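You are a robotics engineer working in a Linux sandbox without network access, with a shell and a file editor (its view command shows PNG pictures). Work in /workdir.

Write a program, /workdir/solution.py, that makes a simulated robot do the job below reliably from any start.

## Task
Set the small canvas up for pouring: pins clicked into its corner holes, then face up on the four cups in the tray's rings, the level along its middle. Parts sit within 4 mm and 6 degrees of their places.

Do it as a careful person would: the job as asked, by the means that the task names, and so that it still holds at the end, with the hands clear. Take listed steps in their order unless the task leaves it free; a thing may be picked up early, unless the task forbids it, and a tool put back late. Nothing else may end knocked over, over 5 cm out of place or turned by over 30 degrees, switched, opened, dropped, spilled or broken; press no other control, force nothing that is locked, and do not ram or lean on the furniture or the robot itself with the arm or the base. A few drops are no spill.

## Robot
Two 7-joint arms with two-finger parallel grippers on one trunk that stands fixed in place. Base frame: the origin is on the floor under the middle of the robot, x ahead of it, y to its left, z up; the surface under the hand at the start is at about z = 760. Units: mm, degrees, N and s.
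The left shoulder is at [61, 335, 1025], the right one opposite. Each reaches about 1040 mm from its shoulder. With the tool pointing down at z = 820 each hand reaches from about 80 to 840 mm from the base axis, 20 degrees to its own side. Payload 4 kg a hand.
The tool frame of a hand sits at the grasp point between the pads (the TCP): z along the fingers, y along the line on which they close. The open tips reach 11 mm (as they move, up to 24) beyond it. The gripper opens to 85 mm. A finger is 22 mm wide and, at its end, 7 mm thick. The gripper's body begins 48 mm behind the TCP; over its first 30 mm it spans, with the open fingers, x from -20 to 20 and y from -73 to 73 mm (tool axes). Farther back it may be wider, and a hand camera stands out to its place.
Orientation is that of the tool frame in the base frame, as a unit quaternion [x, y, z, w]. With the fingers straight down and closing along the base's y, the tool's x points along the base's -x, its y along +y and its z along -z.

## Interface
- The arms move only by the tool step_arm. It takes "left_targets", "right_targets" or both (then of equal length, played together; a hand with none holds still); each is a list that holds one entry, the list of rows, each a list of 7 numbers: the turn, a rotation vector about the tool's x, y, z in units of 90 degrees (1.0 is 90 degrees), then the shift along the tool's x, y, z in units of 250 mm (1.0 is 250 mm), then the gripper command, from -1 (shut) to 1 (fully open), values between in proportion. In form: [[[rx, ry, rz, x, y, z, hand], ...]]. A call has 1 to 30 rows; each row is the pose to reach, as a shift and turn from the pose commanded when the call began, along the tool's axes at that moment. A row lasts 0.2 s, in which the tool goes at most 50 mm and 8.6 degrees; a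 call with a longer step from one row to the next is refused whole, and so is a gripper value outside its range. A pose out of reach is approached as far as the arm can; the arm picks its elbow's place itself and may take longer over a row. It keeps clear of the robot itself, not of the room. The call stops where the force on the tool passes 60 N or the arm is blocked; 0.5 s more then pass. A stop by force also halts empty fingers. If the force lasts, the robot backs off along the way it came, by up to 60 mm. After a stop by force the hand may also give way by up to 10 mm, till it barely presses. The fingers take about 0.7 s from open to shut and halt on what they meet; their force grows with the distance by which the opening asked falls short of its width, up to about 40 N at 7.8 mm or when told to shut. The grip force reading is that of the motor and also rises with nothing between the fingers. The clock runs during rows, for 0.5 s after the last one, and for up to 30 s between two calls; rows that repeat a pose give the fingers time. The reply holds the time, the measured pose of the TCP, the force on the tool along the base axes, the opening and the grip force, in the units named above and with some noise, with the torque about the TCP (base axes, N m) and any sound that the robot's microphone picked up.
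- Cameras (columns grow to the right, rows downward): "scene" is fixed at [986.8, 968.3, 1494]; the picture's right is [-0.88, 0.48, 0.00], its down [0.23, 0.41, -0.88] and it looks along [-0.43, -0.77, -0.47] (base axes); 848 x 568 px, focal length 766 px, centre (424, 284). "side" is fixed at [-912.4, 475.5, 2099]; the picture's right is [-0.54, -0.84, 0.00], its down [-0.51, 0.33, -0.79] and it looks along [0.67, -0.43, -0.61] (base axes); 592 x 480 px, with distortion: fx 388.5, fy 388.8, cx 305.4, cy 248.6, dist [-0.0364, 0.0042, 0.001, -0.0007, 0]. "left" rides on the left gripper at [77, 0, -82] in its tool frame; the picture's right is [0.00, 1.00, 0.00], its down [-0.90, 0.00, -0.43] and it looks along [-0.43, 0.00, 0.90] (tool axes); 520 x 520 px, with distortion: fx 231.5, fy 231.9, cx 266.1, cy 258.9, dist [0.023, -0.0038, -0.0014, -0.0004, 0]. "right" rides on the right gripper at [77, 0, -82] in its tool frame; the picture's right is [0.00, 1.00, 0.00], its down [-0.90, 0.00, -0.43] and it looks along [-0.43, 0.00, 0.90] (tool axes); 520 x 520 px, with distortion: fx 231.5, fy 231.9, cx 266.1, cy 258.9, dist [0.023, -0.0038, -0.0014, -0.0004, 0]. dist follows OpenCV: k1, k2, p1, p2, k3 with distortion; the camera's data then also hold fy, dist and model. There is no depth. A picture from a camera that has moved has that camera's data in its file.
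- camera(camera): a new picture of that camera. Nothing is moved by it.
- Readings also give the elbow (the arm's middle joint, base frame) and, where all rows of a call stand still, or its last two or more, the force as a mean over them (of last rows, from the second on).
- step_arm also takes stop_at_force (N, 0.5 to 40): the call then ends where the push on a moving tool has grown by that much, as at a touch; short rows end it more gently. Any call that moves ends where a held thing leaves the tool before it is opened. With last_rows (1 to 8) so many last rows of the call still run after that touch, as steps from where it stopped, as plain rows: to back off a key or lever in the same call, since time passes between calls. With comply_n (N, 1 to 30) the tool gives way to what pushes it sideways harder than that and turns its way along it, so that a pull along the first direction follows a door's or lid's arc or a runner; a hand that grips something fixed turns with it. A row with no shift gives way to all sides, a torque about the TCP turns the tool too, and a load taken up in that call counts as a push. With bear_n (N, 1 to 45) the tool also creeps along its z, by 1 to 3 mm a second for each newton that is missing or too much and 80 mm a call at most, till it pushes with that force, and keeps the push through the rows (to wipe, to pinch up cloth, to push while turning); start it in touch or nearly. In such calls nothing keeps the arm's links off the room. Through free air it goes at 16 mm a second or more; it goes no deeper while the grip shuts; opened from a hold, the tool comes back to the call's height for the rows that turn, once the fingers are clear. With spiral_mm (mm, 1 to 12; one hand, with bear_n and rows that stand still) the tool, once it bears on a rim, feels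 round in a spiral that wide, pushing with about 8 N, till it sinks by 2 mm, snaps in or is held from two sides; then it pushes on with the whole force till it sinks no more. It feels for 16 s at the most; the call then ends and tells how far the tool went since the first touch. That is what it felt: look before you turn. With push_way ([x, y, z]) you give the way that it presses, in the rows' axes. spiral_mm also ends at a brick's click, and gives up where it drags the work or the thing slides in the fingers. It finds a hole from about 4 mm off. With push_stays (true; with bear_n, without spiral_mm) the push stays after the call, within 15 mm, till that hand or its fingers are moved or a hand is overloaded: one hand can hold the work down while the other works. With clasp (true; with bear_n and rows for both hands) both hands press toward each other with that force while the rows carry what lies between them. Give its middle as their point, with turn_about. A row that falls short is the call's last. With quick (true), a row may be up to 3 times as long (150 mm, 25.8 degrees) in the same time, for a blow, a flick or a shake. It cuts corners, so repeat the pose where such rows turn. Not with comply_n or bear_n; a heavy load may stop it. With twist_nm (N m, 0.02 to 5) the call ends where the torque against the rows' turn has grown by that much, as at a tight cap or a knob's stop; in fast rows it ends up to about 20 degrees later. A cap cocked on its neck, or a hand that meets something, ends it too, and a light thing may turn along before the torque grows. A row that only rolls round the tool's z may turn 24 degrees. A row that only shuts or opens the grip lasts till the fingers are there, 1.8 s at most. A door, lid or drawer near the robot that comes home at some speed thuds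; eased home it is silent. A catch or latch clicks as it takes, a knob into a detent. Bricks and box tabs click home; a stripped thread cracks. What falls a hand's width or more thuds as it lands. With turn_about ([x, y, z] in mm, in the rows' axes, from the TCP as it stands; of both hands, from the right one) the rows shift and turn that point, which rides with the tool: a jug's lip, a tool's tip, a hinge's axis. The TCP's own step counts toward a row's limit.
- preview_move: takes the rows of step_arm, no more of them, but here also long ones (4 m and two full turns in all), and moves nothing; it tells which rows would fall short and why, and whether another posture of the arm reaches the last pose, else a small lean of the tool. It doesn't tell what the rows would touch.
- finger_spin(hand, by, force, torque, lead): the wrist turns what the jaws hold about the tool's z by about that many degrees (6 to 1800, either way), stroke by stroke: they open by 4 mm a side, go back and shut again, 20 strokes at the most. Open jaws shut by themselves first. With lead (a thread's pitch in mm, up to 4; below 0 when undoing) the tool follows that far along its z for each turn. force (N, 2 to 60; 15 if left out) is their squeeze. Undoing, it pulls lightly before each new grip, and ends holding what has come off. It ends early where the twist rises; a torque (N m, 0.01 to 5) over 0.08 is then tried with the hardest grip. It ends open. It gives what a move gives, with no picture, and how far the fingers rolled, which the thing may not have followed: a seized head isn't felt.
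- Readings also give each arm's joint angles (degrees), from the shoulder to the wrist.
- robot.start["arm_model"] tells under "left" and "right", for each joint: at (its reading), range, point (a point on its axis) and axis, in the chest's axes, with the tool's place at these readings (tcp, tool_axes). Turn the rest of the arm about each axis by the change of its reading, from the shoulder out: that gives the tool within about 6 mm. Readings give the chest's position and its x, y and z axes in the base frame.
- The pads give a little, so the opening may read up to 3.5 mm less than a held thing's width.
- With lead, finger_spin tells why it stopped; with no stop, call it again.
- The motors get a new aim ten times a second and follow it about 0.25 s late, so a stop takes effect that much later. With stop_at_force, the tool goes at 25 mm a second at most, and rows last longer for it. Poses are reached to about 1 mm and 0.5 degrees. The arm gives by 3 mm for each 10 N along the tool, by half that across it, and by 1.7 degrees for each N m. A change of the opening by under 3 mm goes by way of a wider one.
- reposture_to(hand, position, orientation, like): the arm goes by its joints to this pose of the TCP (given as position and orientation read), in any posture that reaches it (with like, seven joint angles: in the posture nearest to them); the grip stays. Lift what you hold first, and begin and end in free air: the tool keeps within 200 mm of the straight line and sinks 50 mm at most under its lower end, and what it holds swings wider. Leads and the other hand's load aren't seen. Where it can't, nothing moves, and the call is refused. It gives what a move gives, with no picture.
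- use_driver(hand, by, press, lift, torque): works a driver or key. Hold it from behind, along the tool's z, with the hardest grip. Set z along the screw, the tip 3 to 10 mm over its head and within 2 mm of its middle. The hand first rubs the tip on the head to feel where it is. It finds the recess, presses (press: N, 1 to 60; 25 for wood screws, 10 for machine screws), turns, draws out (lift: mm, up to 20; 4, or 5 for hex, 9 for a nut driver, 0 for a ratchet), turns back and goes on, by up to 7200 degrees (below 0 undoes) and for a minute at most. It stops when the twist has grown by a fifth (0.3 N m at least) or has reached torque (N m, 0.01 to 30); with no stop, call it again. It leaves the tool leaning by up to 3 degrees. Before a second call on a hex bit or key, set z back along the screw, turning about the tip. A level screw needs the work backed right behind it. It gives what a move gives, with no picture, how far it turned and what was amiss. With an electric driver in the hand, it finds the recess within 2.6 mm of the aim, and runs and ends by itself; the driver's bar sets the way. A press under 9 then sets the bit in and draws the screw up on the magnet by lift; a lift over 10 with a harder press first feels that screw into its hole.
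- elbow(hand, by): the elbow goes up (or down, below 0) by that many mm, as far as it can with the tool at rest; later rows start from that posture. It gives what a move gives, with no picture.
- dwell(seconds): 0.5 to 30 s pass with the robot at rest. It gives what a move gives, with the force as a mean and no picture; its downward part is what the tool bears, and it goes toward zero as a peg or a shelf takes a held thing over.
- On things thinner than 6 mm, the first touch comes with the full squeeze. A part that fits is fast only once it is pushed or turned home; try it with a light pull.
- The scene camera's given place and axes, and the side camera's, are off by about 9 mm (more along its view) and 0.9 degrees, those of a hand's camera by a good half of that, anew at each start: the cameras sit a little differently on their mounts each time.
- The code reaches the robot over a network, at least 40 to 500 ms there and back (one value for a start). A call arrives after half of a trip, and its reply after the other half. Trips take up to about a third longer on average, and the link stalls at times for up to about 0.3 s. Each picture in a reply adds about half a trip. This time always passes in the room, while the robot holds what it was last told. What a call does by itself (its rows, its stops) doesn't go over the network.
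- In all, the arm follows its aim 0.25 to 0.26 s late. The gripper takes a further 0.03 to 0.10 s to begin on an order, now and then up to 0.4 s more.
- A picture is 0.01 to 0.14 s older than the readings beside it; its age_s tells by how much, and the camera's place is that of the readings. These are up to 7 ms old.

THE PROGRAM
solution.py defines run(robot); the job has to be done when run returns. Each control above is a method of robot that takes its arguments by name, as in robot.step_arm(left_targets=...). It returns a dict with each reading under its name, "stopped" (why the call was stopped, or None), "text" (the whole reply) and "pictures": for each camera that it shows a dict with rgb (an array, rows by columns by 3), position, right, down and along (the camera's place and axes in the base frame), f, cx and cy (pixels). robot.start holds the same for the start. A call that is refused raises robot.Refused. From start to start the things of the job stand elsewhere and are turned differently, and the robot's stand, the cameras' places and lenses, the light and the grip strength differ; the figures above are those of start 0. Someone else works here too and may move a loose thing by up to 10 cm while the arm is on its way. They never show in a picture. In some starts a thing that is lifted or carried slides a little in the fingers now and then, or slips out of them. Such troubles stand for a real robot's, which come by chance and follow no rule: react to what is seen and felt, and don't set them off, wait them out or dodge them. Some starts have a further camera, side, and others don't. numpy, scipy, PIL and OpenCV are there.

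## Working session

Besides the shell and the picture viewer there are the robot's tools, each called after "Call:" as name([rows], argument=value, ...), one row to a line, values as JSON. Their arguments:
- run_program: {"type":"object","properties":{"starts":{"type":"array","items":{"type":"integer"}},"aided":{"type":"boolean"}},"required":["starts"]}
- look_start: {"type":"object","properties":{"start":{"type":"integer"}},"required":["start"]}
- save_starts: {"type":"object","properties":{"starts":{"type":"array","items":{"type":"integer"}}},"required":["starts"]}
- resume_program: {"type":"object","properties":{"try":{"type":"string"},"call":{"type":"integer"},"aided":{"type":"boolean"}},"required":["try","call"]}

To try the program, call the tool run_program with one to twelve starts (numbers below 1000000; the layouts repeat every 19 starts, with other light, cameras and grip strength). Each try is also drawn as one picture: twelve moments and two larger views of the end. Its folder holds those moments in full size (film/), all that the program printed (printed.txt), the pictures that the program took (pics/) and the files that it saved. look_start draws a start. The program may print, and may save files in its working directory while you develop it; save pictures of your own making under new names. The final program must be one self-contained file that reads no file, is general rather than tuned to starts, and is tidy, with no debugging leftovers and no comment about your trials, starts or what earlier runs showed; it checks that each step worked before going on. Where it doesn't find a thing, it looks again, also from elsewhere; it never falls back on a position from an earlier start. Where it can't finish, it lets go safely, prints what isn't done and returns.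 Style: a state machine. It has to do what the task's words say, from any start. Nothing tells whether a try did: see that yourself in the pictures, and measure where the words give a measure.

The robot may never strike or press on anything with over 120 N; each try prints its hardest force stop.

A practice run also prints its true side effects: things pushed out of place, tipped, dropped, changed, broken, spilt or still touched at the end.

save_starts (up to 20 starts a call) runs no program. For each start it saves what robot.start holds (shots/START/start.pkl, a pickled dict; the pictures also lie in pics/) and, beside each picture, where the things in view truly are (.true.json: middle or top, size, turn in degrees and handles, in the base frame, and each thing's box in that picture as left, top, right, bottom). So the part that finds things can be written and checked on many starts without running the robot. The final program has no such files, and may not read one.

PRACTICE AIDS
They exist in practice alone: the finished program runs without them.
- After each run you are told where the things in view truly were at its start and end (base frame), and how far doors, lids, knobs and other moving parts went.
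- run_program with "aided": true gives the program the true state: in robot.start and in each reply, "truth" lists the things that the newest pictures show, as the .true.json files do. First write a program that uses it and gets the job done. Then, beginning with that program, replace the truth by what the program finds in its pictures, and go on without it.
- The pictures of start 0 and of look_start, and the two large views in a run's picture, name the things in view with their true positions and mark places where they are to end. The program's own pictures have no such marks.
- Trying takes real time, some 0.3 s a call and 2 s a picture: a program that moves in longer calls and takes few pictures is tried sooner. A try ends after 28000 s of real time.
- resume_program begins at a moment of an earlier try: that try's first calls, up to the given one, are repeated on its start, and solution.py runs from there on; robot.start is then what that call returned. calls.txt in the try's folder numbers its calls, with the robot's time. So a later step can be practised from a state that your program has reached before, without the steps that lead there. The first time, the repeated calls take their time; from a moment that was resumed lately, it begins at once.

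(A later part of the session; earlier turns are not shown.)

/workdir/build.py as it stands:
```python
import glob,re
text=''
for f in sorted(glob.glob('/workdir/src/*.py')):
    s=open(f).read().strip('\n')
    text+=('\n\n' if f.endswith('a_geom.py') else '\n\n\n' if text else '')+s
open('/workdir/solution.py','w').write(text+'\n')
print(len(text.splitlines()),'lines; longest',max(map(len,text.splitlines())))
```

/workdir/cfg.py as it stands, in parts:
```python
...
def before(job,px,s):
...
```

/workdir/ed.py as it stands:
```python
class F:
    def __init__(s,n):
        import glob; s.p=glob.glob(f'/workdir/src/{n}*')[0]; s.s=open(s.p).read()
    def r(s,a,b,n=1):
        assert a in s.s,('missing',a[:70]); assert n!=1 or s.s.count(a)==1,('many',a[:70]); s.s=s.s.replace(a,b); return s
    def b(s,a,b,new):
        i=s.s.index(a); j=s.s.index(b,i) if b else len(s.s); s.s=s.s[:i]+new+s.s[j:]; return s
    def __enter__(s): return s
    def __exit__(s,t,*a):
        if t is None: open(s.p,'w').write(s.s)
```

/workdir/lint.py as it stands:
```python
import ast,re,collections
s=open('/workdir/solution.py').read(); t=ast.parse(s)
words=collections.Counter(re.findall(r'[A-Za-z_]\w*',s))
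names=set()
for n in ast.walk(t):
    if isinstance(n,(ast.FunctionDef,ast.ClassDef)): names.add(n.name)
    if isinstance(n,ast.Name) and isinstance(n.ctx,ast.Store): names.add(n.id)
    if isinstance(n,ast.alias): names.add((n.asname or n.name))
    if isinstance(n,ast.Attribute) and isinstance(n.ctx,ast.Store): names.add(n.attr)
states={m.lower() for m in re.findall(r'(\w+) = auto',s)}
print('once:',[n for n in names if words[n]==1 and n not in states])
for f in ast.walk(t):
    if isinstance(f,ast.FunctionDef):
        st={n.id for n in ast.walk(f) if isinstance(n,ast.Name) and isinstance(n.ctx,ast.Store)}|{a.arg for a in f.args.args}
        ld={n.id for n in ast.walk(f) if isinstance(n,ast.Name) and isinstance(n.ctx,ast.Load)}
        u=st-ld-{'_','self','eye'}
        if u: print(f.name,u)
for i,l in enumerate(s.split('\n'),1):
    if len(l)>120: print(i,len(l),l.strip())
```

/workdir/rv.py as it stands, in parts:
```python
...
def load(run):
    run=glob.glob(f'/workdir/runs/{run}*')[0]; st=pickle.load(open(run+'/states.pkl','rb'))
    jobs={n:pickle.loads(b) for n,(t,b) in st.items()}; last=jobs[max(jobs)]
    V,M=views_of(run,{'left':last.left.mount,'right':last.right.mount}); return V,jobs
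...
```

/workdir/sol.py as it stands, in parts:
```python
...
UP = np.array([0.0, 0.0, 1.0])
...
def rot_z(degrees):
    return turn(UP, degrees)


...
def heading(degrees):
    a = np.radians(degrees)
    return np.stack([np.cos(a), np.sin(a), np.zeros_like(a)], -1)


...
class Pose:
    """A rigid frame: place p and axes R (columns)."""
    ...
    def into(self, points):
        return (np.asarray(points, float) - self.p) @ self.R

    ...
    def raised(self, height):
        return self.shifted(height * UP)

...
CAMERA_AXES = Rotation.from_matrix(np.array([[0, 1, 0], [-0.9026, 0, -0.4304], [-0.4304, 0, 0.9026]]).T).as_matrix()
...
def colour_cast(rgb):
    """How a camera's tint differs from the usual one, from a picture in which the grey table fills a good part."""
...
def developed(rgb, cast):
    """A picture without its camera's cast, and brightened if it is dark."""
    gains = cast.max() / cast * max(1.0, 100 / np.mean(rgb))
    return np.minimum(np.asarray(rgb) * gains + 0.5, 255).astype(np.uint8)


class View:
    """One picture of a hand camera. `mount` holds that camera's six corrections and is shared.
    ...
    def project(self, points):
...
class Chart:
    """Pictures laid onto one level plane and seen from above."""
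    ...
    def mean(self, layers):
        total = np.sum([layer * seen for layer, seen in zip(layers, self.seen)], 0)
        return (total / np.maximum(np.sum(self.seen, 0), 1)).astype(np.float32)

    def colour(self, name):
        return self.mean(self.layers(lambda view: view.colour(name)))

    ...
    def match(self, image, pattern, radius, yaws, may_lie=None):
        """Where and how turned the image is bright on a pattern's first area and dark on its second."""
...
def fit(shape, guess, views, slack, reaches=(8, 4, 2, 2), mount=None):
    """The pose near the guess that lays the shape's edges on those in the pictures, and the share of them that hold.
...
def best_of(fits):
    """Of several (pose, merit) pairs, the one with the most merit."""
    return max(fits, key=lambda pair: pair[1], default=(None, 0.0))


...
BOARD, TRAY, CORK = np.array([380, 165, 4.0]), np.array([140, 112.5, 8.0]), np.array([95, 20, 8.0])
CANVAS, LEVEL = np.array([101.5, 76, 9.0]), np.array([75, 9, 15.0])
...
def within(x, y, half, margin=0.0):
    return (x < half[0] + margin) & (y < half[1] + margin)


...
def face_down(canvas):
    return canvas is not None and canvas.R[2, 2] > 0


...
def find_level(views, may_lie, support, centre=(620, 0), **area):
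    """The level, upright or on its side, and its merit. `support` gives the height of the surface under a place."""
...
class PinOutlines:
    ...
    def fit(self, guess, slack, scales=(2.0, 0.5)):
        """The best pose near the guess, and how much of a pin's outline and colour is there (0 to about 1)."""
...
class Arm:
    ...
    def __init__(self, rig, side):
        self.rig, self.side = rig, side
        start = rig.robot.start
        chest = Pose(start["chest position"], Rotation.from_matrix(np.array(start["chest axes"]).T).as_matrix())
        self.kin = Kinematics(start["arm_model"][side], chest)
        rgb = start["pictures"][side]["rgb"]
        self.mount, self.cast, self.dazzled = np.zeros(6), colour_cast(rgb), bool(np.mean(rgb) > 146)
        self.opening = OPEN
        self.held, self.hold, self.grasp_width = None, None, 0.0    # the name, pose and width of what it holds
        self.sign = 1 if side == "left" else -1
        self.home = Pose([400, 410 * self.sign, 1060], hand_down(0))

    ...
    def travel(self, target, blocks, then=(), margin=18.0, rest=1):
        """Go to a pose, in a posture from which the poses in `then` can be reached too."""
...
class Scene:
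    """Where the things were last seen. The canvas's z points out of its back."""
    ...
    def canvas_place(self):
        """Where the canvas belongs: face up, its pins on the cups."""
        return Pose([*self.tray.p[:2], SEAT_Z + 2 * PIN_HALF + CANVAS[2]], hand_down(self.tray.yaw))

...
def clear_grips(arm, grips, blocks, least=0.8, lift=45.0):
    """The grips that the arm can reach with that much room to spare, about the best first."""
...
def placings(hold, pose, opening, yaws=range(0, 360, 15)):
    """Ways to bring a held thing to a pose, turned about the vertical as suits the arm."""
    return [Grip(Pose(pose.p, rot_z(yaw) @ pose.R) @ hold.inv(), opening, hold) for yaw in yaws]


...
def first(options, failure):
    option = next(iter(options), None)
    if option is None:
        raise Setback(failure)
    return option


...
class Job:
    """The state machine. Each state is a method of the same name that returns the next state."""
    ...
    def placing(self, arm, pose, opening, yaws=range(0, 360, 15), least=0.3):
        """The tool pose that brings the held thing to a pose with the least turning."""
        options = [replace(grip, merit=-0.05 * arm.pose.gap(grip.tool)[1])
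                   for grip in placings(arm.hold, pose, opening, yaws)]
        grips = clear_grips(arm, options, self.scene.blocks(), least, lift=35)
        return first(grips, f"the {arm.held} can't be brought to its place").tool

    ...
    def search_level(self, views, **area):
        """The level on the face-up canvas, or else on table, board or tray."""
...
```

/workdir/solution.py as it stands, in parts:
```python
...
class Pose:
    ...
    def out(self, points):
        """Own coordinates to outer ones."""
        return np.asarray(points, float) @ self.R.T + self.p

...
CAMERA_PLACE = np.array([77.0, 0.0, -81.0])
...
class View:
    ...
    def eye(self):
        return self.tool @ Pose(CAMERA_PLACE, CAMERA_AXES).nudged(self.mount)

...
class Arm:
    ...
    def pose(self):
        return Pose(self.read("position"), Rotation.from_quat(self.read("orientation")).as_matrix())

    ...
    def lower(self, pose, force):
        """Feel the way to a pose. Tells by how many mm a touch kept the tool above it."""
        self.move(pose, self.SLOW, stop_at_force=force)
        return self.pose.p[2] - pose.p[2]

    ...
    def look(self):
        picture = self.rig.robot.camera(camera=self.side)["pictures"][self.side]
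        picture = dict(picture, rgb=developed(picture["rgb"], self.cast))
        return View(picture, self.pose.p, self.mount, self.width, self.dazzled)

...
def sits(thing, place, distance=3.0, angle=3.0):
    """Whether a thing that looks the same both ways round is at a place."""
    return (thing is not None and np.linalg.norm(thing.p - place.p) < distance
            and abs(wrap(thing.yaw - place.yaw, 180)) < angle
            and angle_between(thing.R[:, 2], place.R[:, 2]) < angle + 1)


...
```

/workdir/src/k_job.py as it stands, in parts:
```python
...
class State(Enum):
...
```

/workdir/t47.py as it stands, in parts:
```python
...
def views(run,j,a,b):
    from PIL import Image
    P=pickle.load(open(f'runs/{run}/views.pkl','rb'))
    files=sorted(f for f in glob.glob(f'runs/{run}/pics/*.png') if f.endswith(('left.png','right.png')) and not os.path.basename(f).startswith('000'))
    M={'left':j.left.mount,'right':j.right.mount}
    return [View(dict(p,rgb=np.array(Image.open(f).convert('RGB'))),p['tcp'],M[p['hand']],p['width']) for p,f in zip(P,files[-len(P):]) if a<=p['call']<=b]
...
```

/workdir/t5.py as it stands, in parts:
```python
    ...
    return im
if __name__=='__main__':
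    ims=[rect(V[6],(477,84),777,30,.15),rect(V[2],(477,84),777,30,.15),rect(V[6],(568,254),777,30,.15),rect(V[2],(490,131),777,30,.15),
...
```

View /workdir/v/a.png

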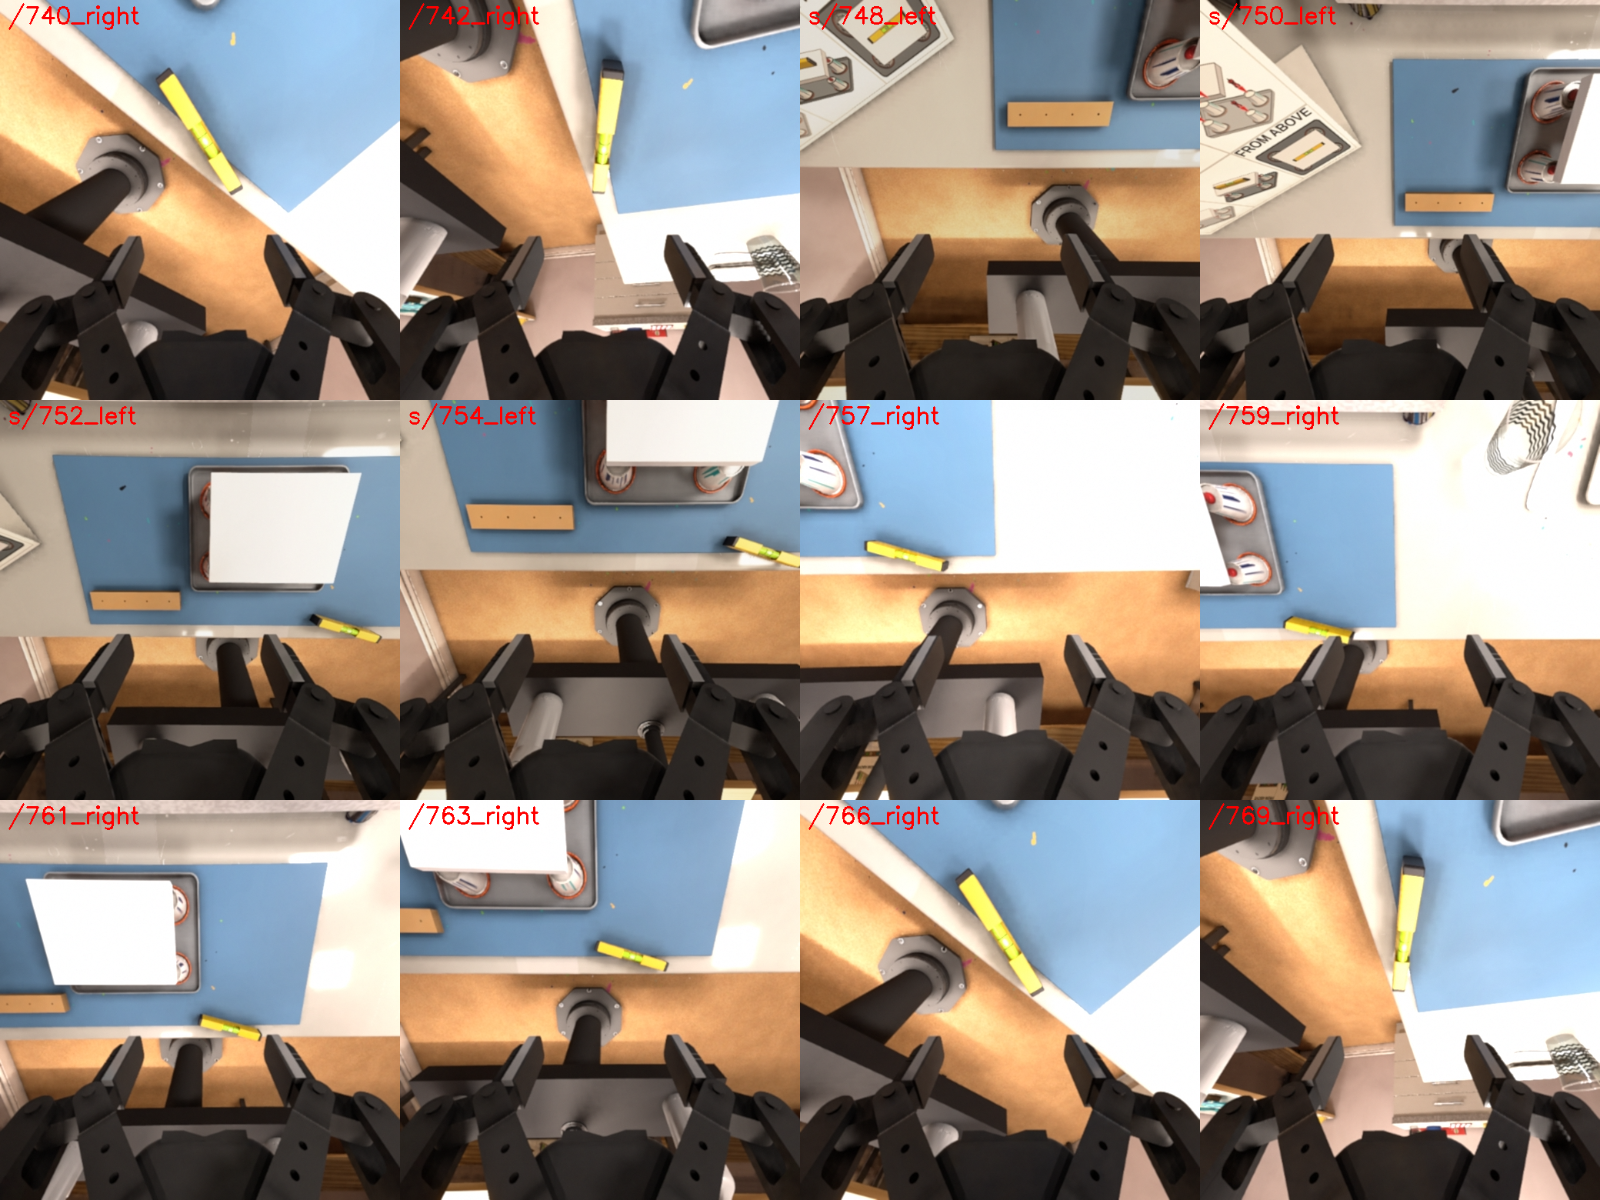

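```bash
cd /workdir && sed -n '/^class Chart/,$p' src/d_view.py; grep -n "def is_work_area" -A14 src/i_scene.py; grep -n "def support" -A14 src/i_scene.py; cat > t90.py <<'E'
import sys,json,glob,os,importlib
import numpy as np, cv2
from PIL import Image
import sol; from sol import *
def uv(run,name):
    side=name.split('_')[1]; d=json.load(open(f'runs/{run}/pics/{name}.json'))
    rgb0=np.array(Image.open(f'runs/{run}/pics/000_{side}.png').convert('RGB'))
    rgb=np.array(Image.open(f'runs/{run}/pics/{name}.png').convert('RGB'))
    R=Rotation.from_matrix(np.array([d['right'],d['down'],d['along']]).T).as_matrix()@CAMERA_AXES.T
    return View(dict(d,rgb=developed(rgb,colour_cast(rgb0))),np.array(d['position'])-R@[77,0,-82],np.zeros(6),85,bool(rgb0.mean()>146)),rgb0.mean(),colour_cast(rgb0)
if __name__=='__main__':
    V=[uv('057_start417',n) for n in('766_right','769_right')]; print(V[0][1:]); V=[v[0] for v in V]
    ch=Chart(V,783,(523,-157),half=(120,120)); y=ch.colour('yellow')
    def bar(x, y): return within(x, y, [70, 11]), within(x, y, [90, 36]) & ~within(x, y, [76, 24])
    s,g=ch.match(y,bar,100,range(0,180,4),lambda p:np.ones(p.shape[:-1],bool)); print(s,g.p,g.yaw)
    p,m=find_level(V,lambda p:np.ones(p.shape[:-1],bool),lambda p:768.,(523,-157),half=(120,120)); print(p and (p.p,p.yaw),m)
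    g3=lambda a:cv2.resize(np.repeat((a*255).astype(np.uint8)[...,None],3,2),(520,520))
    cv2.imwrite('v/a.png',np.vstack([np.hstack([V[0].rgb,g3(V[0].colour('yellow')),g3(y)]),np.hstack([V[1].rgb,g3(V[1].colour('yellow')),g3(V[0].colour('green'))])])[...,::-1])
    for v in V:
        for d in(-50,-30,30,50):
            px=np.round(v.project(np.array([523,-157,796])+d*heading(73))).astype(int); print(v.rgb[px[1],px[0]],[round(float(t[px[1],px[0]]),2) for t in v.tints])
E
cp solution.py sol.py; timeout 100 python t90.py
```

```text
class Chart:
    """Pictures laid onto one level plane and seen from above."""

    CELL = 2.5

    def __init__(self, views, z, centre=(620, 0), half=(340, 660)):
        xs, ys = (np.arange(c - h, c + h, self.CELL) for c, h in zip(centre, half))
        self.places = grid(xs, ys, [z]).reshape(len(xs), len(ys), 3)
        self.views = views
        self.pixels = [view.project(self.places).astype(np.float32) for view in views]
        self.seen = [view.sees(pixels) for view, pixels in zip(views, self.pixels)]

    def layers(self, picture_of):
        return [cv2.remap(picture_of(view), pixels, None, cv2.INTER_LINEAR)
                for view, pixels in zip(self.views, self.pixels)]

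    def mean(self, layers):
        total = np.sum([layer * seen for layer, seen in zip(layers, self.seen)], 0)
        return (total / np.maximum(np.sum(self.seen, 0), 1)).astype(np.float32)

    def colour(self, name):
        return self.mean(self.layers(lambda view: view.colour(name)))

    def relief(self, tone):
        """From -1 to 1, how much darker or brighter each place is than those round it, whatever the exposure."""
        return self.mean([np.tanh((layer - cv2.GaussianBlur(layer, (0, 0), 4)) / 5)
                          for layer in self.layers(lambda view: view.tone(tone))])

    def peaks(self, image, least):
        """Places where the image is brightest in its neighbourhood, the brightest first."""
        tops = (image == ndimage.maximum_filter(image, 9)) & (image > least)
        return self.places[tops][np.argsort(-image[tops])]

    def stencil(self, radius):
        steps = np.arange(-(radius // self.CELL), radius // self.CELL + 1) * self.CELL
        return grid(steps, steps, [0]).reshape(len(steps), len(steps), 3)

    def match(self, image, pattern, radius, yaws, may_lie=None):
        """Where and how turned the image is bright on a pattern's first area and dark on its second."""
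        stencil, best = self.stencil(radius), (-np.inf, Pose())
        barred = np.where(may_lie(self.places), 0, -np.inf) if may_lie else 0
        for yaw in yaws:
            own = np.abs(stencil @ rot_z(yaw))
            bright, dark = pattern(own[..., 0], own[..., 1])
            kernel = (bright / bright.sum() - dark / dark.sum()).astype(np.float32)
            score = cv2.filter2D(image, -1, kernel, borderType=cv2.BORDER_CONSTANT) + barred
            cell = np.unravel_index(score.argmax(), score.shape)
            if score[cell] > best[0]:
                best = float(score[cell]), Pose(self.places[cell], rot_z(yaw))
        return best


117:    def is_work_area(self, places, margin=12):
118-        """Whether places lie on or near the board, away from the table's other things."""
119-        own = self.bench.into(places)
120-        return np.all([own[..., 0] > margin - 272, np.abs(own[..., 1]) < 652 - margin]
121-                      + [block.across(places) > margin for block in self.surroundings()], 0)
122-
123-    def may_hold_canvas(self, places):
124-        return self.is_work_area(places, 40)
125-
126-    def may_hold_loose_pin(self, places):
127-        """Red things count as loose pins only in the work area, and not at the canvas's holes."""
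128-        return np.all([self.is_work_area(places)] + [np.linalg.norm((places - self.hole(corner))[..., :2], axis=-1) > 26
129-                                                     for corner in self.filled], 0)
97:    def support(self, point):
98-        """The height of table, board or tray under a point."""
99-        if within(*np.abs(self.tray.into(point)[:2]), TRAY):
100-            return FLOOR_Z
101-        return BOARD_Z if within(*np.abs(self.board.into(point)[:2]), BOARD) else TABLE_Z
102-
103-    def room_round(self, places, *without):
104-        """How far it is from each place to the nearest thing that stands up, seen from above."""
105-        return np.min([block.across(places) for block in self.blocks(*without) if block.frame.p[2] > FLOOR_Z + 1], 0)
106-
107-    def free_places(self, near, room, least):
108-        """Places on board or tray that have that much room round them, or the least that will do; near ones first."""
109-        places = self.bench.out(grid(np.arange(-120, 121, 20), np.arange(-340, 341, 20), [0]))
110-        places[:, 2] = [self.support(place) for place in places]
111-        free = self.room_round(places)
(np.float64(141.35412968441815), array([1.05738729, 1.        , 0.97696687]))
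0.5817286968231201 [ 518. -157.  783.] 72.0
(array([ 519.30220834, -156.58237095,  796.71018368]), 73.68217872169146) 0.5961140827439525
[255 255 159] [0.35, 1.0]
[254 255 139] [0.42, 1.01]
[255 255 129] [0.46, 1.0]
[254 255 117] [0.5, 1.0]
[255 255 225] [0.11, 1.0]
[255 255 222] [0.12, 1.0]
[255 255 195] [0.22, 1.0]
[255 255 184] [0.26, 1.0]
```

View /workdir/v/a.png

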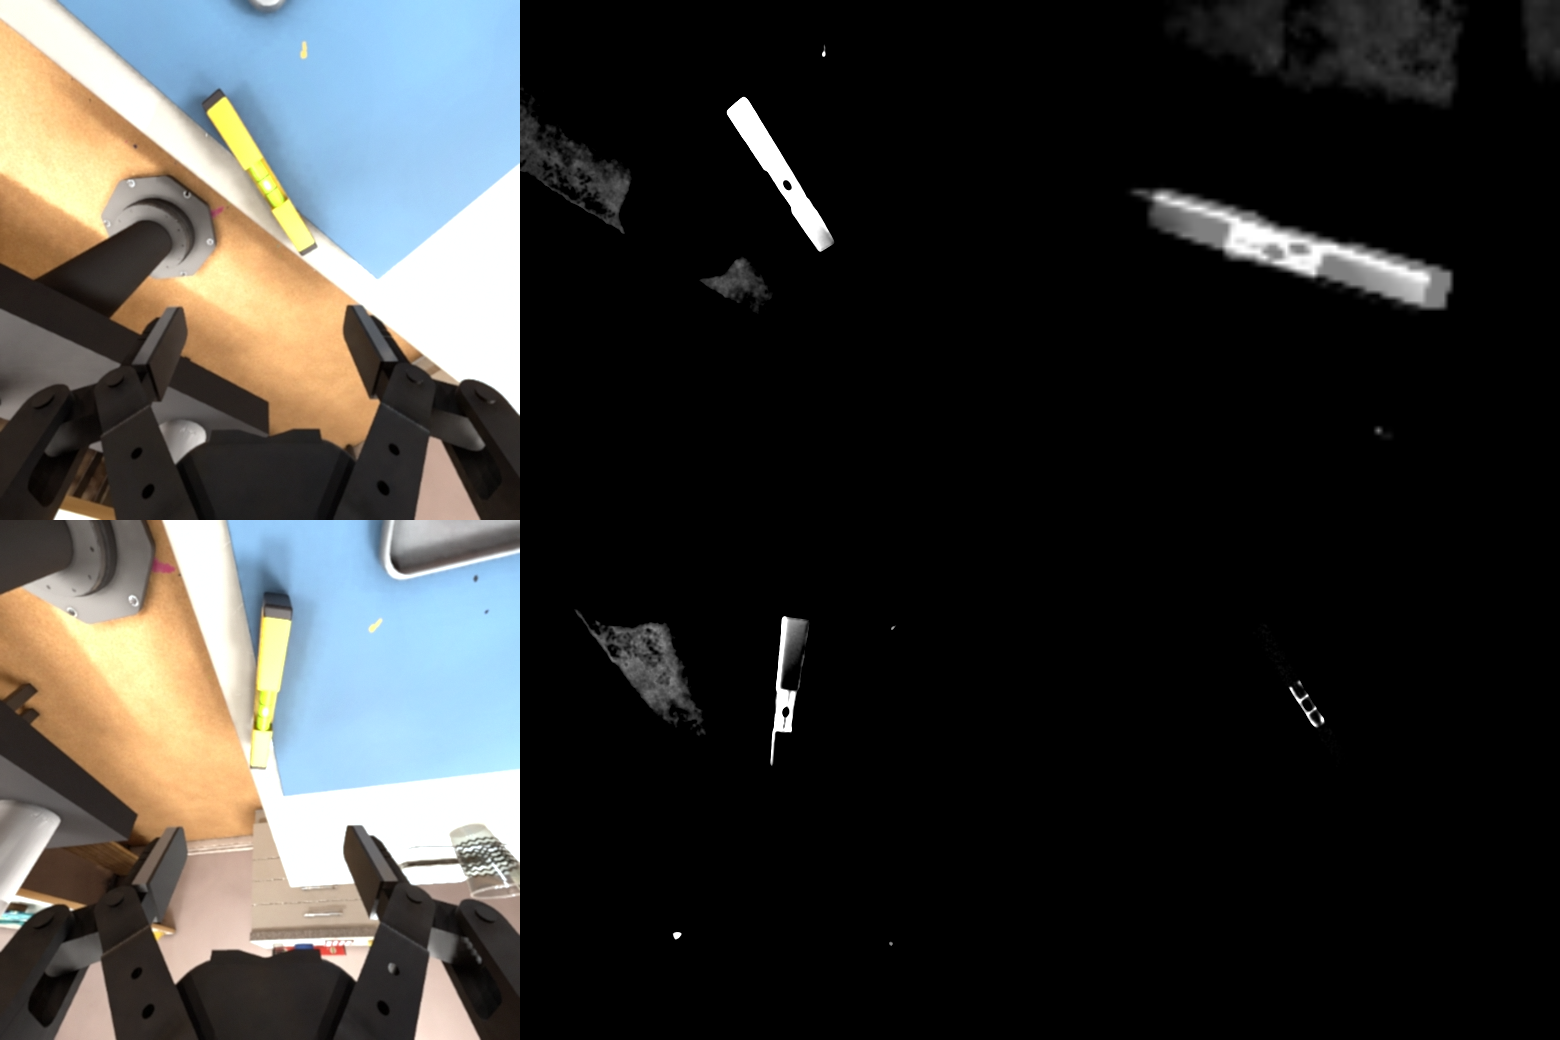

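```bash
cd /workdir && cat > t91.py <<'E'
from t90 import *
run='057_start417'
names=[os.path.basename(f)[:-4] for f in sorted(glob.glob(f'runs/{run}/pics/*_right.png'))]
mount=np.zeros(6)
def mv(n):
    v=uv(run,n)[0]; v.mount=mount; return v
C=[mv(n) for n in names[5:10]]
t,s=fit(tray_shape,Pose([720,50,776],rot_z(-90)),C,[10,10,0.2,0,0,4],(14,8,4,2,2),mount); print(t.p,s,mount.round(2))
for pair in(('766_right','769_right'),('740_right','742_right'),('713_right','715_right')):
    V=[mv(n) for n in pair]
    p,m=find_level(V,lambda p:np.ones(p.shape[:-1],bool),lambda p:768.,(523,-157),half=(120,120)); print('768',p.p.round(1),round(p.yaw),p.R[2].round(2),round(m,2))
    p,m=find_level(V,lambda p:np.ones(p.shape[:-1],bool),lambda p:760.,(523,-157),half=(120,120)); print('760',p.p.round(1),round(p.yaw),p.R[2].round(2),round(m,2))
print(BOARD,LEVEL)
E
timeout 200 python t91.py; grep -n "def fit_loose" -A12 src/*.py
```

```text
[719.59106724  50.27569072 775.78864189] 0.9213724088634739 [ 0.4  -1.59 -9.28 -0.13  0.38  0.44]
768 [ 522.5 -157.   783.2] 73 [ 0.01 -0.    1.  ] 0.51
760 [ 523.4 -154.3  789.7] 73 [ 0.04 -0.    1.  ] 0.5
768 [ 522.6 -157.1  783.2] 73 [ 0.01 -0.    1.  ] 0.55
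760 [ 523.6 -154.5  789.8] 74 [ 0.04 -0.    1.  ] 0.55
768 [ 522.3 -156.9  783.1] 74 [ 0.01 -0.    1.  ] 0.6
760 [ 522.3 -156.9  783.1] 74 [ 0.01 -0.    1.  ] 0.6
[380. 165.   4.] [75.  9. 15.]
src/f_things.py:100:def fit_loose(shape, guess, views):
src/f_things.py-101-    """Fit a thing that may lie askew on top of others."""
src/f_things.py-102-    rough, _ = fit(shape, guess, views, [12, 12, 15, 12, 12, 6], (14, 9, 5, 3))
src/f_things.py-103-    return refit(shape, rough, views, [6, 6, 8, 5, 5, 3])
src/f_things.py-104-
src/f_things.py-105-
src/f_things.py-106-def shape_of_canvas(canvas):
src/f_things.py-107-    return canvas_back_shape if face_down(canvas) else canvas_face_shape
src/f_things.py-108-
src/f_things.py-109-
src/f_things.py-110-def face_down(canvas):
src/f_things.py-111-    return canvas is not None and canvas.R[2, 2] > 0
src/f_things.py-112-
```

```bash
cd /workdir && cp -r src src_v9 && grep -n "def sits" -A10 src/*.py && python - <<'E'
from ed import F
with F('h') as f:
    f.r('''        self.sign = 1 if side == "left" else -1
''','''        self.eyes, self.spent_eyes = [], []     # where the camera looked from in this step, and in steps that failed
        self.sign = 1 if side == "left" else -1
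''')
    f.r('''        `spin` rewards a different yaw as well."""
''','''        `spin` rewards a different yaw as well. Places that were looked from in vain are avoided."""
''')
    f.r('''            return novelty + ease - 0.04 * np.abs(joints - self.joints)[4:].sum()
''','''            spent = sum(np.linalg.norm(pose.out(CAMERA_PLACE) - eye) < 50 for eye in self.spent_eyes[-6:])
            return novelty + ease - 0.04 * np.abs(joints - self.joints)[4:].sum() - 8 * spent
''')
    f.r('''            views.append(self.look())
        return views
''','''            views.append(self.look())
            self.eyes.append(views[-1].eye.p)
        return views
''')
with F('k') as f:
    f.r('''        self.setbacks, self.visits = 0, Counter()
''','''        self.setbacks, self.visits = 0, Counter()
        self.failures = Counter()           # how often each state has failed since it last worked
''')
    f.b('''        try:
            self.state = getattr(self, self.state.name.lower())()''','''    # ------------------------------------------------------------ looking round''','''        state, self.left.eyes, self.right.eyes = self.state, [], []
        try:
            self.state = getattr(self, state.name.lower())()
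            self.failures[state] = 0
        except (Setback, ValueError) as setback:        # a fit that degenerates is a setback too
            print(f"{state.name}: {setback}")
            self.setbacks, self.scene.hovering = self.setbacks + 1, []
            self.failures[state] += 1
            for arm in self.arms:
                arm.spent_eyes += arm.eyes
            self.state = State.RECOVER if self.setbacks < self.MOST_SETBACKS else State.GIVE_UP

''')
    f.r('''        """Close pictures from a hand; if its camera is dazzled, the other hand stands in where it can."""
        other = self.other(arm)
        if arm.dazzled and not other.held:
''','''        """Close pictures from a hand; if its camera is dazzled, the other hand stands in where it can.
        Where a step keeps failing, every third try is made with the camera that wasn't used before."""
        other = self.other(arm)
        if arm.dazzled != (self.failures[self.state] % 3 == 2) and not other.held:
''')
    f.r('''        """The level on the face-up canvas, or else on table, board or tray."""
''','''        """The level on the face-up canvas, or else on table, board or tray.
        Glare may wash out its colours, so a poorer fit will do where it was last seen."""
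''')
    f.r('''        return level if merit > 0.65 else None
''','''        as_before = self.scene.level and sits(level, self.scene.level)
        return level if merit > (0.45 if as_before else 0.65) else None
''')
E
python build.py && python lint.py && diff solution_v9.py solution.py; grep -n "self.inspect(" src/k_job.py
```

```text
src/i_scene.py:3:def sits(thing, place, distance=3.0, angle=3.0):
src/i_scene.py-4-    """Whether a thing that looks the same both ways round is at a place."""
src/i_scene.py-5-    return (thing is not None and np.linalg.norm(thing.p - place.p) < distance
src/i_scene.py-6-            and abs(wrap(thing.yaw - place.yaw, 180)) < angle
src/i_scene.py-7-            and angle_between(thing.R[:, 2], place.R[:, 2]) < angle + 1)
src/i_scene.py-8-
src/i_scene.py-9-
src/i_scene.py-10-class Scene:
src/i_scene.py-11-    """Where the things were last seen. The canvas's z points out of its back."""
src/i_scene.py-12-
src/i_scene.py-13-    def __init__(self):
2277 lines; longest 120
once: ['__matmul__']
1020a1021
>         self.eyes, self.spent_eyes = [], []     # where the camera looked from in this step, and in steps that failed
1164c1165
<         `spin` rewards a different yaw as well."""
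---
>         `spin` rewards a different yaw as well. Places that were looked from in vain are avoided."""
1179c1180,1181
<             return novelty + ease - 0.04 * np.abs(joints - self.joints)[4:].sum()
---
>             spent = sum(np.linalg.norm(pose.out(CAMERA_PLACE) - eye) < 50 for eye in self.spent_eyes[-6:])
>             return novelty + ease - 0.04 * np.abs(joints - self.joints)[4:].sum() - 8 * spent
1184a1187
>             self.eyes.append(views[-1].eye.p)
1532a1536
>         self.failures = Counter()           # how often each state has failed since it last worked
1537a1542
>         state, self.left.eyes, self.right.eyes = self.state, [], []
1539c1544,1545
<             self.state = getattr(self, self.state.name.lower())()
---
>             self.state = getattr(self, state.name.lower())()
>             self.failures[state] = 0
1540a1547
>             print(f"{state.name}: {setback}")
1542c1549,1551
<             print(f"{self.state.name}: {setback}")
---
>             self.failures[state] += 1
>             for arm in self.arms:
>                 arm.spent_eyes += arm.eyes
1567c1576,1577
<         """Close pictures from a hand; if its camera is dazzled, the other hand stands in where it can."""
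---
>         """Close pictures from a hand; if its camera is dazzled, the other hand stands in where it can.
>         Where a step keeps failing, every third try is made with the camera that wasn't used before."""
1569c1579
<         if arm.dazzled and not other.held:
---
>         if arm.dazzled != (self.failures[self.state] % 3 == 2) and not other.held:
2191c2201,2202
<         """The level on the face-up canvas, or else on table, board or tray."""
---
>         """The level on the face-up canvas, or else on table, board or tray.
>         Glare may wash out its colours, so a poorer fit will do where it was last seen."""
2197c2208,2209
<         return level if merit > 0.65 else None
---
>         as_before = self.scene.level and sits(level, self.scene.level)
>         return level if merit > (0.45 if as_before else 0.65) else None
502:        cup, share = fit_cup(seen, self.inspect(arms[0], seen.p, 205))
571:        scene.cups[-1], share = fit_cup(place, self.inspect(arm, place.p, 205))
609:        self.check_cups(self.inspect(arm, scene.tray.p, 290))
679:        views = self.inspect(self.left, scene.canvas_place().p, 260, 3)
691:        views = self.inspect(self.left, scene.canvas.p, 270, 3)
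742:        views = self.inspect(arms[0], scene.level.p, 215)
```

```bash
cd /workdir && cp solution.py sol.py && cp solution.py solution_v10.py && cat > solution.py <<'E'
import sys,os; sys.path.insert(0,'/workdir')
import sol, numpy as np
def run(robot):
    s=int(os.getcwd().split('start')[-1].split('_')[0]); n={'tray':0,'level':0,'cup':0}
    r0=sol.Job.refit_tray
    def rt(j,v):
        if len(v)==1:
            n['tray']+=1
            if n['tray']%2: return False
        r=r0(j,v); print('tray',r,end='; '); return r
    sol.Job.refit_tray=rt
    s0=sol.Job.search_level
    def sl(j,v,**k):
        r=s0(j,v,**k)
        if j.state is sol.State.PICK_LEVEL:
            n['level']+=1; print('level',r and r.p.round(1),[x.eye.p.round() for x in v],'left' if v[0].mount is j.left.mount else 'right')
            if n['level']<(4 if s==417 else 3): return None
        return r
    sol.Job.search_level=sl
    sol.run(robot)
E
```

```text
(no output)
```

Call:
run_program(starts=[417,398], aided=true)

```text
start 417: the program ran to its end; ended at 1236 s after 676 calls; force stops 0; side effects: none; picture: runs/058_start417/film.png
truly, at the start (base frame, mm): drip tray middle [720.0, 50.0, 776.0], turned -90.0 degrees; riser cup middle [534.0, 56.0, 793.0], turned -62.0 degrees; riser cup middle [730.0, -296.0, 793.0], turned 119.0 degrees; riser cup middle [744.0, -163.0, 793.0], turned -75.0 degrees; riser cup middle [849.0, -154.0, 793.0], turned 89.0 degrees; small canvas middle [778.0, 349.0, 777.0], turned -101.0 degrees; pocket level middle [523.0, -157.0, 783.0], turned -107.0 degrees; giant push pin middle [509.0, 228.0, 769.0], turned -172.0 degrees; giant push pin middle [585.0, 184.0, 777.0], turned 106.0 degrees; giant push pin middle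 [570.0, 426.0, 777.0], turned 100.0 degrees; giant push pin middle [542.0, 331.0, 777.0], turned -66.0 degrees; cork block middle [585.0, 310.0, 776.0], turned -90.0 degrees; blue work board middle [685.0, 50.0, 764.0], turned -90.0 degrees
truly, at the end (base frame, mm): drip tray middle [720.0, 50.0, 776.0], turned -90.0 degrees; riser cup middle [659.0, -35.0, 797.0], turned -63.0 degrees; riser cup middle [659.0, 136.0, 797.0], turned 134.0 degrees; riser cup middle [782.0, 136.0, 797.0], turned -90.0 degrees; riser cup middle [781.0, -35.0, 797.0], turned 89.0 degrees; small canvas middle [721.0, 50.0, 855.0], turned -90.0 degrees; pocket level middle [720.0, 50.0, 879.0], turned 90.0 degrees; giant push pin middle [781.0, 135.0, 839.0], turned 7.0 degrees; giant push pin middle [661.0, 136.0, 839.0], turned 34.0 degrees; cork block middle [586.0, 305.0, 776.0], turned -90.0 degrees
truly, parts that move: dryer switch slides from 0 (shut) to 16 (open) mm: -0 at the start, -0 to -0 on the way, -0 at the end
PICK_PIN: the fingers don't get round the pin
tray True; tray True; PLACE_CUP: the right arm can't reach [720.  50. 911.]
tray True; PLACE_CUP: the right arm can't reach [720.  50. 911.]
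tray True; tray True; level None [array([ 543., -136., 1002.]), array([544., -42., 971.])] right
PICK_LEVEL: the level is no longer where it was seen
level [846.2 -38.7 888.4] [array([ 592., -156.,  994.]), array([ 502., -269.,  972.])] right
PICK_LEVEL: the level is no longer where it was seen
level [ 523.7 -156.3  782.9] [array([ 529., -179., 1000.]), array([ 416., -187.,  969.])] left
PICK_LEVEL: the level is no longer where it was seen
level [ 523.4 -157.6  783.6] [array([513., -82., 994.]), array([ 534., -223.,  994.])] right
The canvas is set up for pouring.

start 398: the program ran to its end; ended at 1228 s after 633 calls; force stops 0; side effects: none; picture: runs/058_start398/film.png
truly, at the start (base frame, mm): drip tray middle [720.0, 50.0, 776.0], turned -90.0 degrees; riser cup middle [534.0, 56.0, 793.0], turned -62.0 degrees; riser cup middle [730.0, -296.0, 793.0], turned 119.0 degrees; riser cup middle [744.0, -163.0, 793.0], turned -75.0 degrees; riser cup middle [849.0, -154.0, 793.0], turned 89.0 degrees; small canvas middle [778.0, 349.0, 777.0], turned -101.0 degrees; pocket level middle [523.0, -157.0, 783.0], turned -107.0 degrees; giant push pin middle [509.0, 228.0, 769.0], turned -172.0 degrees; giant push pin middle [585.0, 184.0, 777.0], turned 106.0 degrees; giant push pin middle [570.0, 426.0, 777.0], turned 100.0 degrees; giant push pin middle [542.0, 331.0, 777.0], turned -66.0 degrees; cork block middle [585.0, 310.0, 776.0], turned -90.0 degrees; blue work board middle [685.0, 50.0, 764.0], turned -90.0 degrees
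truly, at the end (base frame, mm): drip tray middle [720.0, 50.0, 776.0], turned -90.0 degrees; riser cup middle [781.0, -35.0, 797.0], turned -107.0 degrees; riser cup middle [659.0, 136.0, 797.0], turned 134.0 degrees; riser cup middle [659.0, -35.0, 797.0], turned -52.0 degrees; riser cup middle [780.0, 135.0, 797.0], turned 89.0 degrees; small canvas middle [720.0, 50.0, 856.0], turned -90.0 degrees; pocket level middle [720.0, 49.0, 880.0], turned 90.0 degrees; giant push pin middle [779.0, 135.0, 839.0], turned 7.0 degrees; cork block middle [585.0, 310.0, 776.0], turned -90.0 degrees
truly, parts that move: teal paint bottle nozzle turns from 0 (shut) to 180 (open) degrees: 0 at the start, 0 to 0 on the way, 0 at the end; dark blue paint bottle nozzle turns from 0 (shut) to 180 (open) degrees: 0 at the start, 0 to 0 on the way, 0 at the end
PICK_CUP: the cup has moved
tray True; tray True; PLACE_CUP: the right arm can't reach [720.  50. 911.]
tray True; PLACE_CUP: the right arm can't reach [720.  50. 910.]
SURVEY: the right arm stopped in row 20 (right hand): the held thing left the tool; the commanded pose is now the measured one
tray True; tray True; level [ 523.  -158.2  783.4] [array([ 528., -144.,  990.]), array([538., -57., 969.])] right
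PICK_LEVEL: the level is no longer where it was seen
level [ 522.7 -156.3  782.3] [array([ 563., -117.,  985.]), array([ 578., -244.,  968.])] right
PICK_LEVEL: the level is no longer where it was seen
level [ 522.8 -157.5  782.6] [array([ 528., -181.,  998.]), array([558., -93., 989.])] left
The canvas is set up for pouring.
```

```bash
cd /workdir && cp solution.py force_stub.py && grep -n "def within" -A3 src/*.py && python - <<'E'
from ed import F
with F('i') as f:
    f.r('''    def may_hold_canvas(self, places):
''','''    def is_over_canvas(self, places):
        own = np.abs(self.canvas.into(places))
        return within(own[..., 0], own[..., 1], CANVAS + 5)

    def may_hold_canvas(self, places):
''')
with F('k') as f:
    f.r('''arm.travel(Pose([*self.scene.tray.p[:2], home.p[2] + 90], home.R), blocks, rest=2)''','''arm.travel(self.placing(arm, Pose(self.scene.tray.p + 110 * UP), 64), blocks, rest=2)''')
    f.b('''        canvas, may_lie = self.scene.canvas, self.scene.is_work_area''','''        return level if merit''','''        scene, canvas = self.scene, self.scene.canvas
        finds = [find_level(views, scene.is_work_area, scene.support, **area)]
        if canvas and not face_down(canvas):
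            top = canvas.p[2] + CANVAS[2]
            finds.append(find_level(views, scene.is_over_canvas, lambda _: top, canvas.p[:2], half=(130, 130)))
        level, merit = best_of(finds)
        as_before = scene.level and sits(level, scene.level, 6, 4)
''')
E
python build.py && python lint.py && cp solution.py sol.py && cp solution.py solution_v11.py && cat > t92.py <<'E'
from t90 import *
import types
for run in ('058_start417','057_start417'):
    names=[os.path.basename(f)[:-4] for f in sorted(glob.glob(f'runs/{run}/pics/*_right.png'))]
    mount=np.zeros(6)
    def mv(n):
        v=uv(run,n)[0]; v.mount=mount; return v
    t,s=fit(tray_shape,Pose([720,50,776],rot_z(-90)),[mv(n) for n in names[5:10]],[10,10,0.2,0,0,4],(14,8,4,2,2),mount)
    sc=Scene(); sc.tray=t; sc.board=Pose([685,50,764],rot_z(-90)); sc.canvas=sc.canvas_place(); sc.level=Pose([523,-159,783],rot_z(73))
    job=types.SimpleNamespace(scene=sc)
    close=[n for n in names[-40:] if 950<json.load(open(f'runs/{run}/pics/{n}.json'))['position'][2]<1010 and json.load(open(f'runs/{run}/pics/{n}.json'))['position'][0]<600]
    for a,b in zip(close,close[1:]):
        if int(b[:3])-int(a[:3])<5:
            r=Job.search_level(job,[mv(a),mv(b)],centre=(523,-157),half=(120,120)); print(run,a,b,r and r.p.round(1))
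E
timeout 400 python t92.py; sed -i 's/(4 if s==417 else 3)/0/' force_stub.py; cp force_stub.py solution.py
```

```text
src/f_things.py:15:def within(x, y, half, margin=0.0):
src/f_things.py-16-    return (x < half[0] + margin) & (y < half[1] + margin)
src/f_things.py-17-
src/f_things.py-18-
2282 lines; longest 120
once: ['__matmul__']
058_start417 486_right 488_right None
058_start417 619_right 621_right [ 522.8 -155.9  785.8]
058_start417 646_right 648_right [ 522.5 -156.7  785.1]
058_start417 706_right 709_right [ 522.7 -157.3  783.4]
057_start417 606_right 608_right [ 522.4 -157.1  783.1]
057_start417 633_right 635_right [ 522.1 -157.1  783. ]
057_start417 660_right 662_right [ 522.4 -157.   783.1]
057_start417 686_right 688_right [ 522.4 -157.1  783.1]
057_start417 713_right 715_right [ 522.3 -156.9  783.1]
057_start417 740_right 742_right [ 522.6 -157.1  783.2]
057_start417 766_right 769_right [ 522.5 -157.   783.2]
```

Call:
run_program(starts=[417,398], aided=true)

```text
start 417: the program ran to its end; ended at 1060 s after 564 calls; force stops 0; side effects: none; picture: runs/059_start417/film.png
truly, at the start (base frame, mm): drip tray middle [720.0, 50.0, 776.0], turned -90.0 degrees; riser cup middle [534.0, 56.0, 793.0], turned -62.0 degrees; riser cup middle [730.0, -296.0, 793.0], turned 119.0 degrees; riser cup middle [744.0, -163.0, 793.0], turned -75.0 degrees; riser cup middle [849.0, -154.0, 793.0], turned 89.0 degrees; small canvas middle [778.0, 349.0, 777.0], turned -101.0 degrees; pocket level middle [523.0, -157.0, 783.0], turned -107.0 degrees; giant push pin middle [509.0, 228.0, 769.0], turned -172.0 degrees; giant push pin middle [585.0, 184.0, 777.0], turned 106.0 degrees; giant push pin middle [570.0, 426.0, 777.0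], turned 100.0 degrees; giant push pin middle [542.0, 331.0, 777.0], turned -66.0 degrees; cork block middle [585.0, 310.0, 776.0], turned -90.0 degrees; blue work board middle [685.0, 50.0, 764.0], turned -90.0 degrees
truly, at the end (base frame, mm): drip tray middle [720.0, 50.0, 776.0], turned -90.0 degrees; riser cup middle [659.0, -37.0, 797.0], turned -62.0 degrees; riser cup middle [659.0, 136.0, 797.0], turned 134.0 degrees; riser cup middle [780.0, 136.0, 797.0], turned -90.0 degrees; riser cup middle [780.0, -35.0, 797.0], turned 90.0 degrees; small canvas middle [720.0, 50.0, 856.0], turned -90.0 degrees; pocket level middle [720.0, 51.0, 880.0], turned 89.0 degrees; giant push pin middle [781.0, 136.0, 839.0], turned -24.0 degrees; giant push pin middle [661.0, 136.0, 839.0], turned 28.0 degrees; cork block middle [585.0, 310.0, 776.0], turned -90.0 degrees
tray True; tray True; PLACE_CUP: the cup can't be brought to its place
tray True; PLACE_CUP: the cup can't be brought to its place
tray True; tray True; level [ 523.2 -157.3  782.9] [array([ 539., -139.,  999.]), array([544., -39., 975.])] right
The canvas is set up for pouring.

start 398: the program ran to its end; ended at 1184 s after 599 calls; force stops 0; side effects: none; picture: runs/059_start398/film.png
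truly, at the start (base frame, mm): drip tray middle [720.0, 50.0, 776.0], turned -90.0 degrees; riser cup middle [534.0, 56.0, 793.0], turned -62.0 degrees; riser cup middle [730.0, -296.0, 793.0], turned 119.0 degrees; riser cup middle [744.0, -163.0, 793.0], turned -75.0 degrees; riser cup middle [849.0, -154.0, 793.0], turned 89.0 degrees; small canvas middle [778.0, 349.0, 777.0], turned -101.0 degrees; pocket level middle [523.0, -157.0, 783.0], turned -107.0 degrees; giant push pin middle [509.0, 228.0, 769.0], turned -172.0 degrees; giant push pin middle [585.0, 184.0, 777.0], turned 106.0 degrees; giant push pin middle [570.0, 426.0, 777.0], turned 100.0 degrees; giant push pin middle [542.0, 331.0, 777.0], turned -66.0 degrees; cork block middle [585.0, 310.0, 776.0], turned -90.0 degrees; blue work board middle [685.0, 50.0, 764.0], turned -90.0 degrees
truly, at the end (base frame, mm): drip tray middle [720.0, 50.0, 776.0], turned -90.0 degrees; riser cup middle [660.0, -36.0, 797.0], turned -63.0 degrees; riser cup middle [660.0, 136.0, 797.0], turned 134.0 degrees; riser cup middle [780.0, 135.0, 797.0], turned -89.0 degrees; riser cup middle [781.0, -36.0, 797.0], turned 90.0 degrees; small canvas middle [720.0, 50.0, 856.0], turned -90.0 degrees; pocket level middle [721.0, 50.0, 880.0], turned 90.0 degrees; giant push pin middle [780.0, 135.0, 839.0], turned -66.0 degrees; cork block middle [585.0, 310.0, 776.0], turned -90.0 degrees
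truly, parts that move: dark blue paint bottle nozzle turns from 0 (shut) to 180 (open) degrees: 0 at the start, 0 to 0 on the way, 0 at the end
SEAT_PIN: the left arm stopped in row 13 (left hand): the held thing left the tool; the commanded pose is now the measured one
tray True; tray True; PLACE_CUP: the cup can't be brought to its place
tray True; PLACE_CUP: the cup can't be brought to its place
tray True; tray True; level [ 523.5 -158.1  783.3] [array([ 531., -146.,  992.]), array([536., -54., 968.])] right
The canvas is set up for pouring.
```

```bash
cd /workdir && python - <<'E'
from ed import F
with F('k') as f:
    f.r('''then the tray is looked at from over its middle."""''','''then the hand looks again from over the tray's middle, or turned."""''')
    f.r('''        arm.travel(self.placing(arm, Pose(self.scene.tray.p + 110 * UP), 64), blocks, rest=2)
''','''        cup = arm.pose @ arm.hold
        lookouts = (placings(arm.hold, Pose(self.scene.tray.p + 110 * UP, cup.R), 64, (0, 30, -30))
                    + placings(arm.hold, cup.raised(30), 64, (60, -60, 90, -90)))
        lookout = first(clear_grips(arm, lookouts, blocks, 10, lift=0), "the rings can't be looked at")
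        arm.travel(lookout.tool, blocks, rest=2)
''')
E
python build.py && python lint.py && cp solution.py sol.py && cp solution.py solution_v12.py && cp force_stub.py solution.py
```

```text
2286 lines; longest 120
once: ['__matmul__']
```

Call:
run_program(starts=[398], aided=true)

```text
start 398: the program ran to its end; ended at 1058 s after 538 calls; force stops 0; side effects: none; picture: runs/060_start398/film.png
truly, at the start (base frame, mm): drip tray middle [720.0, 50.0, 776.0], turned -90.0 degrees; riser cup middle [534.0, 56.0, 793.0], turned -62.0 degrees; riser cup middle [730.0, -296.0, 793.0], turned 119.0 degrees; riser cup middle [744.0, -163.0, 793.0], turned -75.0 degrees; riser cup middle [849.0, -154.0, 793.0], turned 89.0 degrees; small canvas middle [778.0, 349.0, 777.0], turned -101.0 degrees; pocket level middle [523.0, -157.0, 783.0], turned -107.0 degrees; giant push pin middle [509.0, 228.0, 769.0], turned -172.0 degrees; giant push pin middle [585.0, 184.0, 777.0], turned 106.0 degrees; giant push pin middle [570.0, 426.0, 777.0], turned 100.0 degrees; giant push pin middle [542.0, 331.0, 777.0], turned -66.0 degrees; cork block middle [585.0, 310.0, 776.0], turned -90.0 degrees; blue work board middle [685.0, 50.0, 764.0], turned -90.0 degrees
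truly, at the end (base frame, mm): drip tray middle [720.0, 50.0, 776.0], turned -90.0 degrees; riser cup middle [659.0, -36.0, 797.0], turned 8.0 degrees; riser cup middle [660.0, 136.0, 797.0], turned 134.0 degrees; riser cup middle [780.0, 136.0, 797.0], turned -90.0 degrees; riser cup middle [782.0, -35.0, 797.0], turned 89.0 degrees; small canvas middle [720.0, 50.0, 856.0], turned -90.0 degrees; pocket level middle [721.0, 47.0, 880.0], turned 90.0 degrees; giant push pin middle [780.0, -36.0, 839.0], turned -66.0 degrees; giant push pin middle [780.0, 135.0, 839.0], turned -24.0 degrees; cork block middle [585.0, 310.0, 776.0], turned -90.0 degrees
truly, parts that move: teal paint bottle nozzle turns from 0 (shut) to 180 (open) degrees: 0 at the start, 0 to 0 on the way, 0 at the end; dark blue paint bottle nozzle turns from 0 (shut) to 180 (open) degrees: 0 at the start, 0 to 0 on the way, 0 at the end
PRESS_PIN: the pin doesn't click home
tray True; tray True; PLACE_CUP: the rings can't be looked at
tray True; tray True; tray True; level [ 523.3 -157.9  783.4] [array([ 531., -143.,  994.]), array([537., -59., 968.])] right
The canvas is set up for pouring.
```

```bash
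cd /workdir && python build.py && cmp solution.py solution_v12.py
```

```text
2286 lines; longest 120
```

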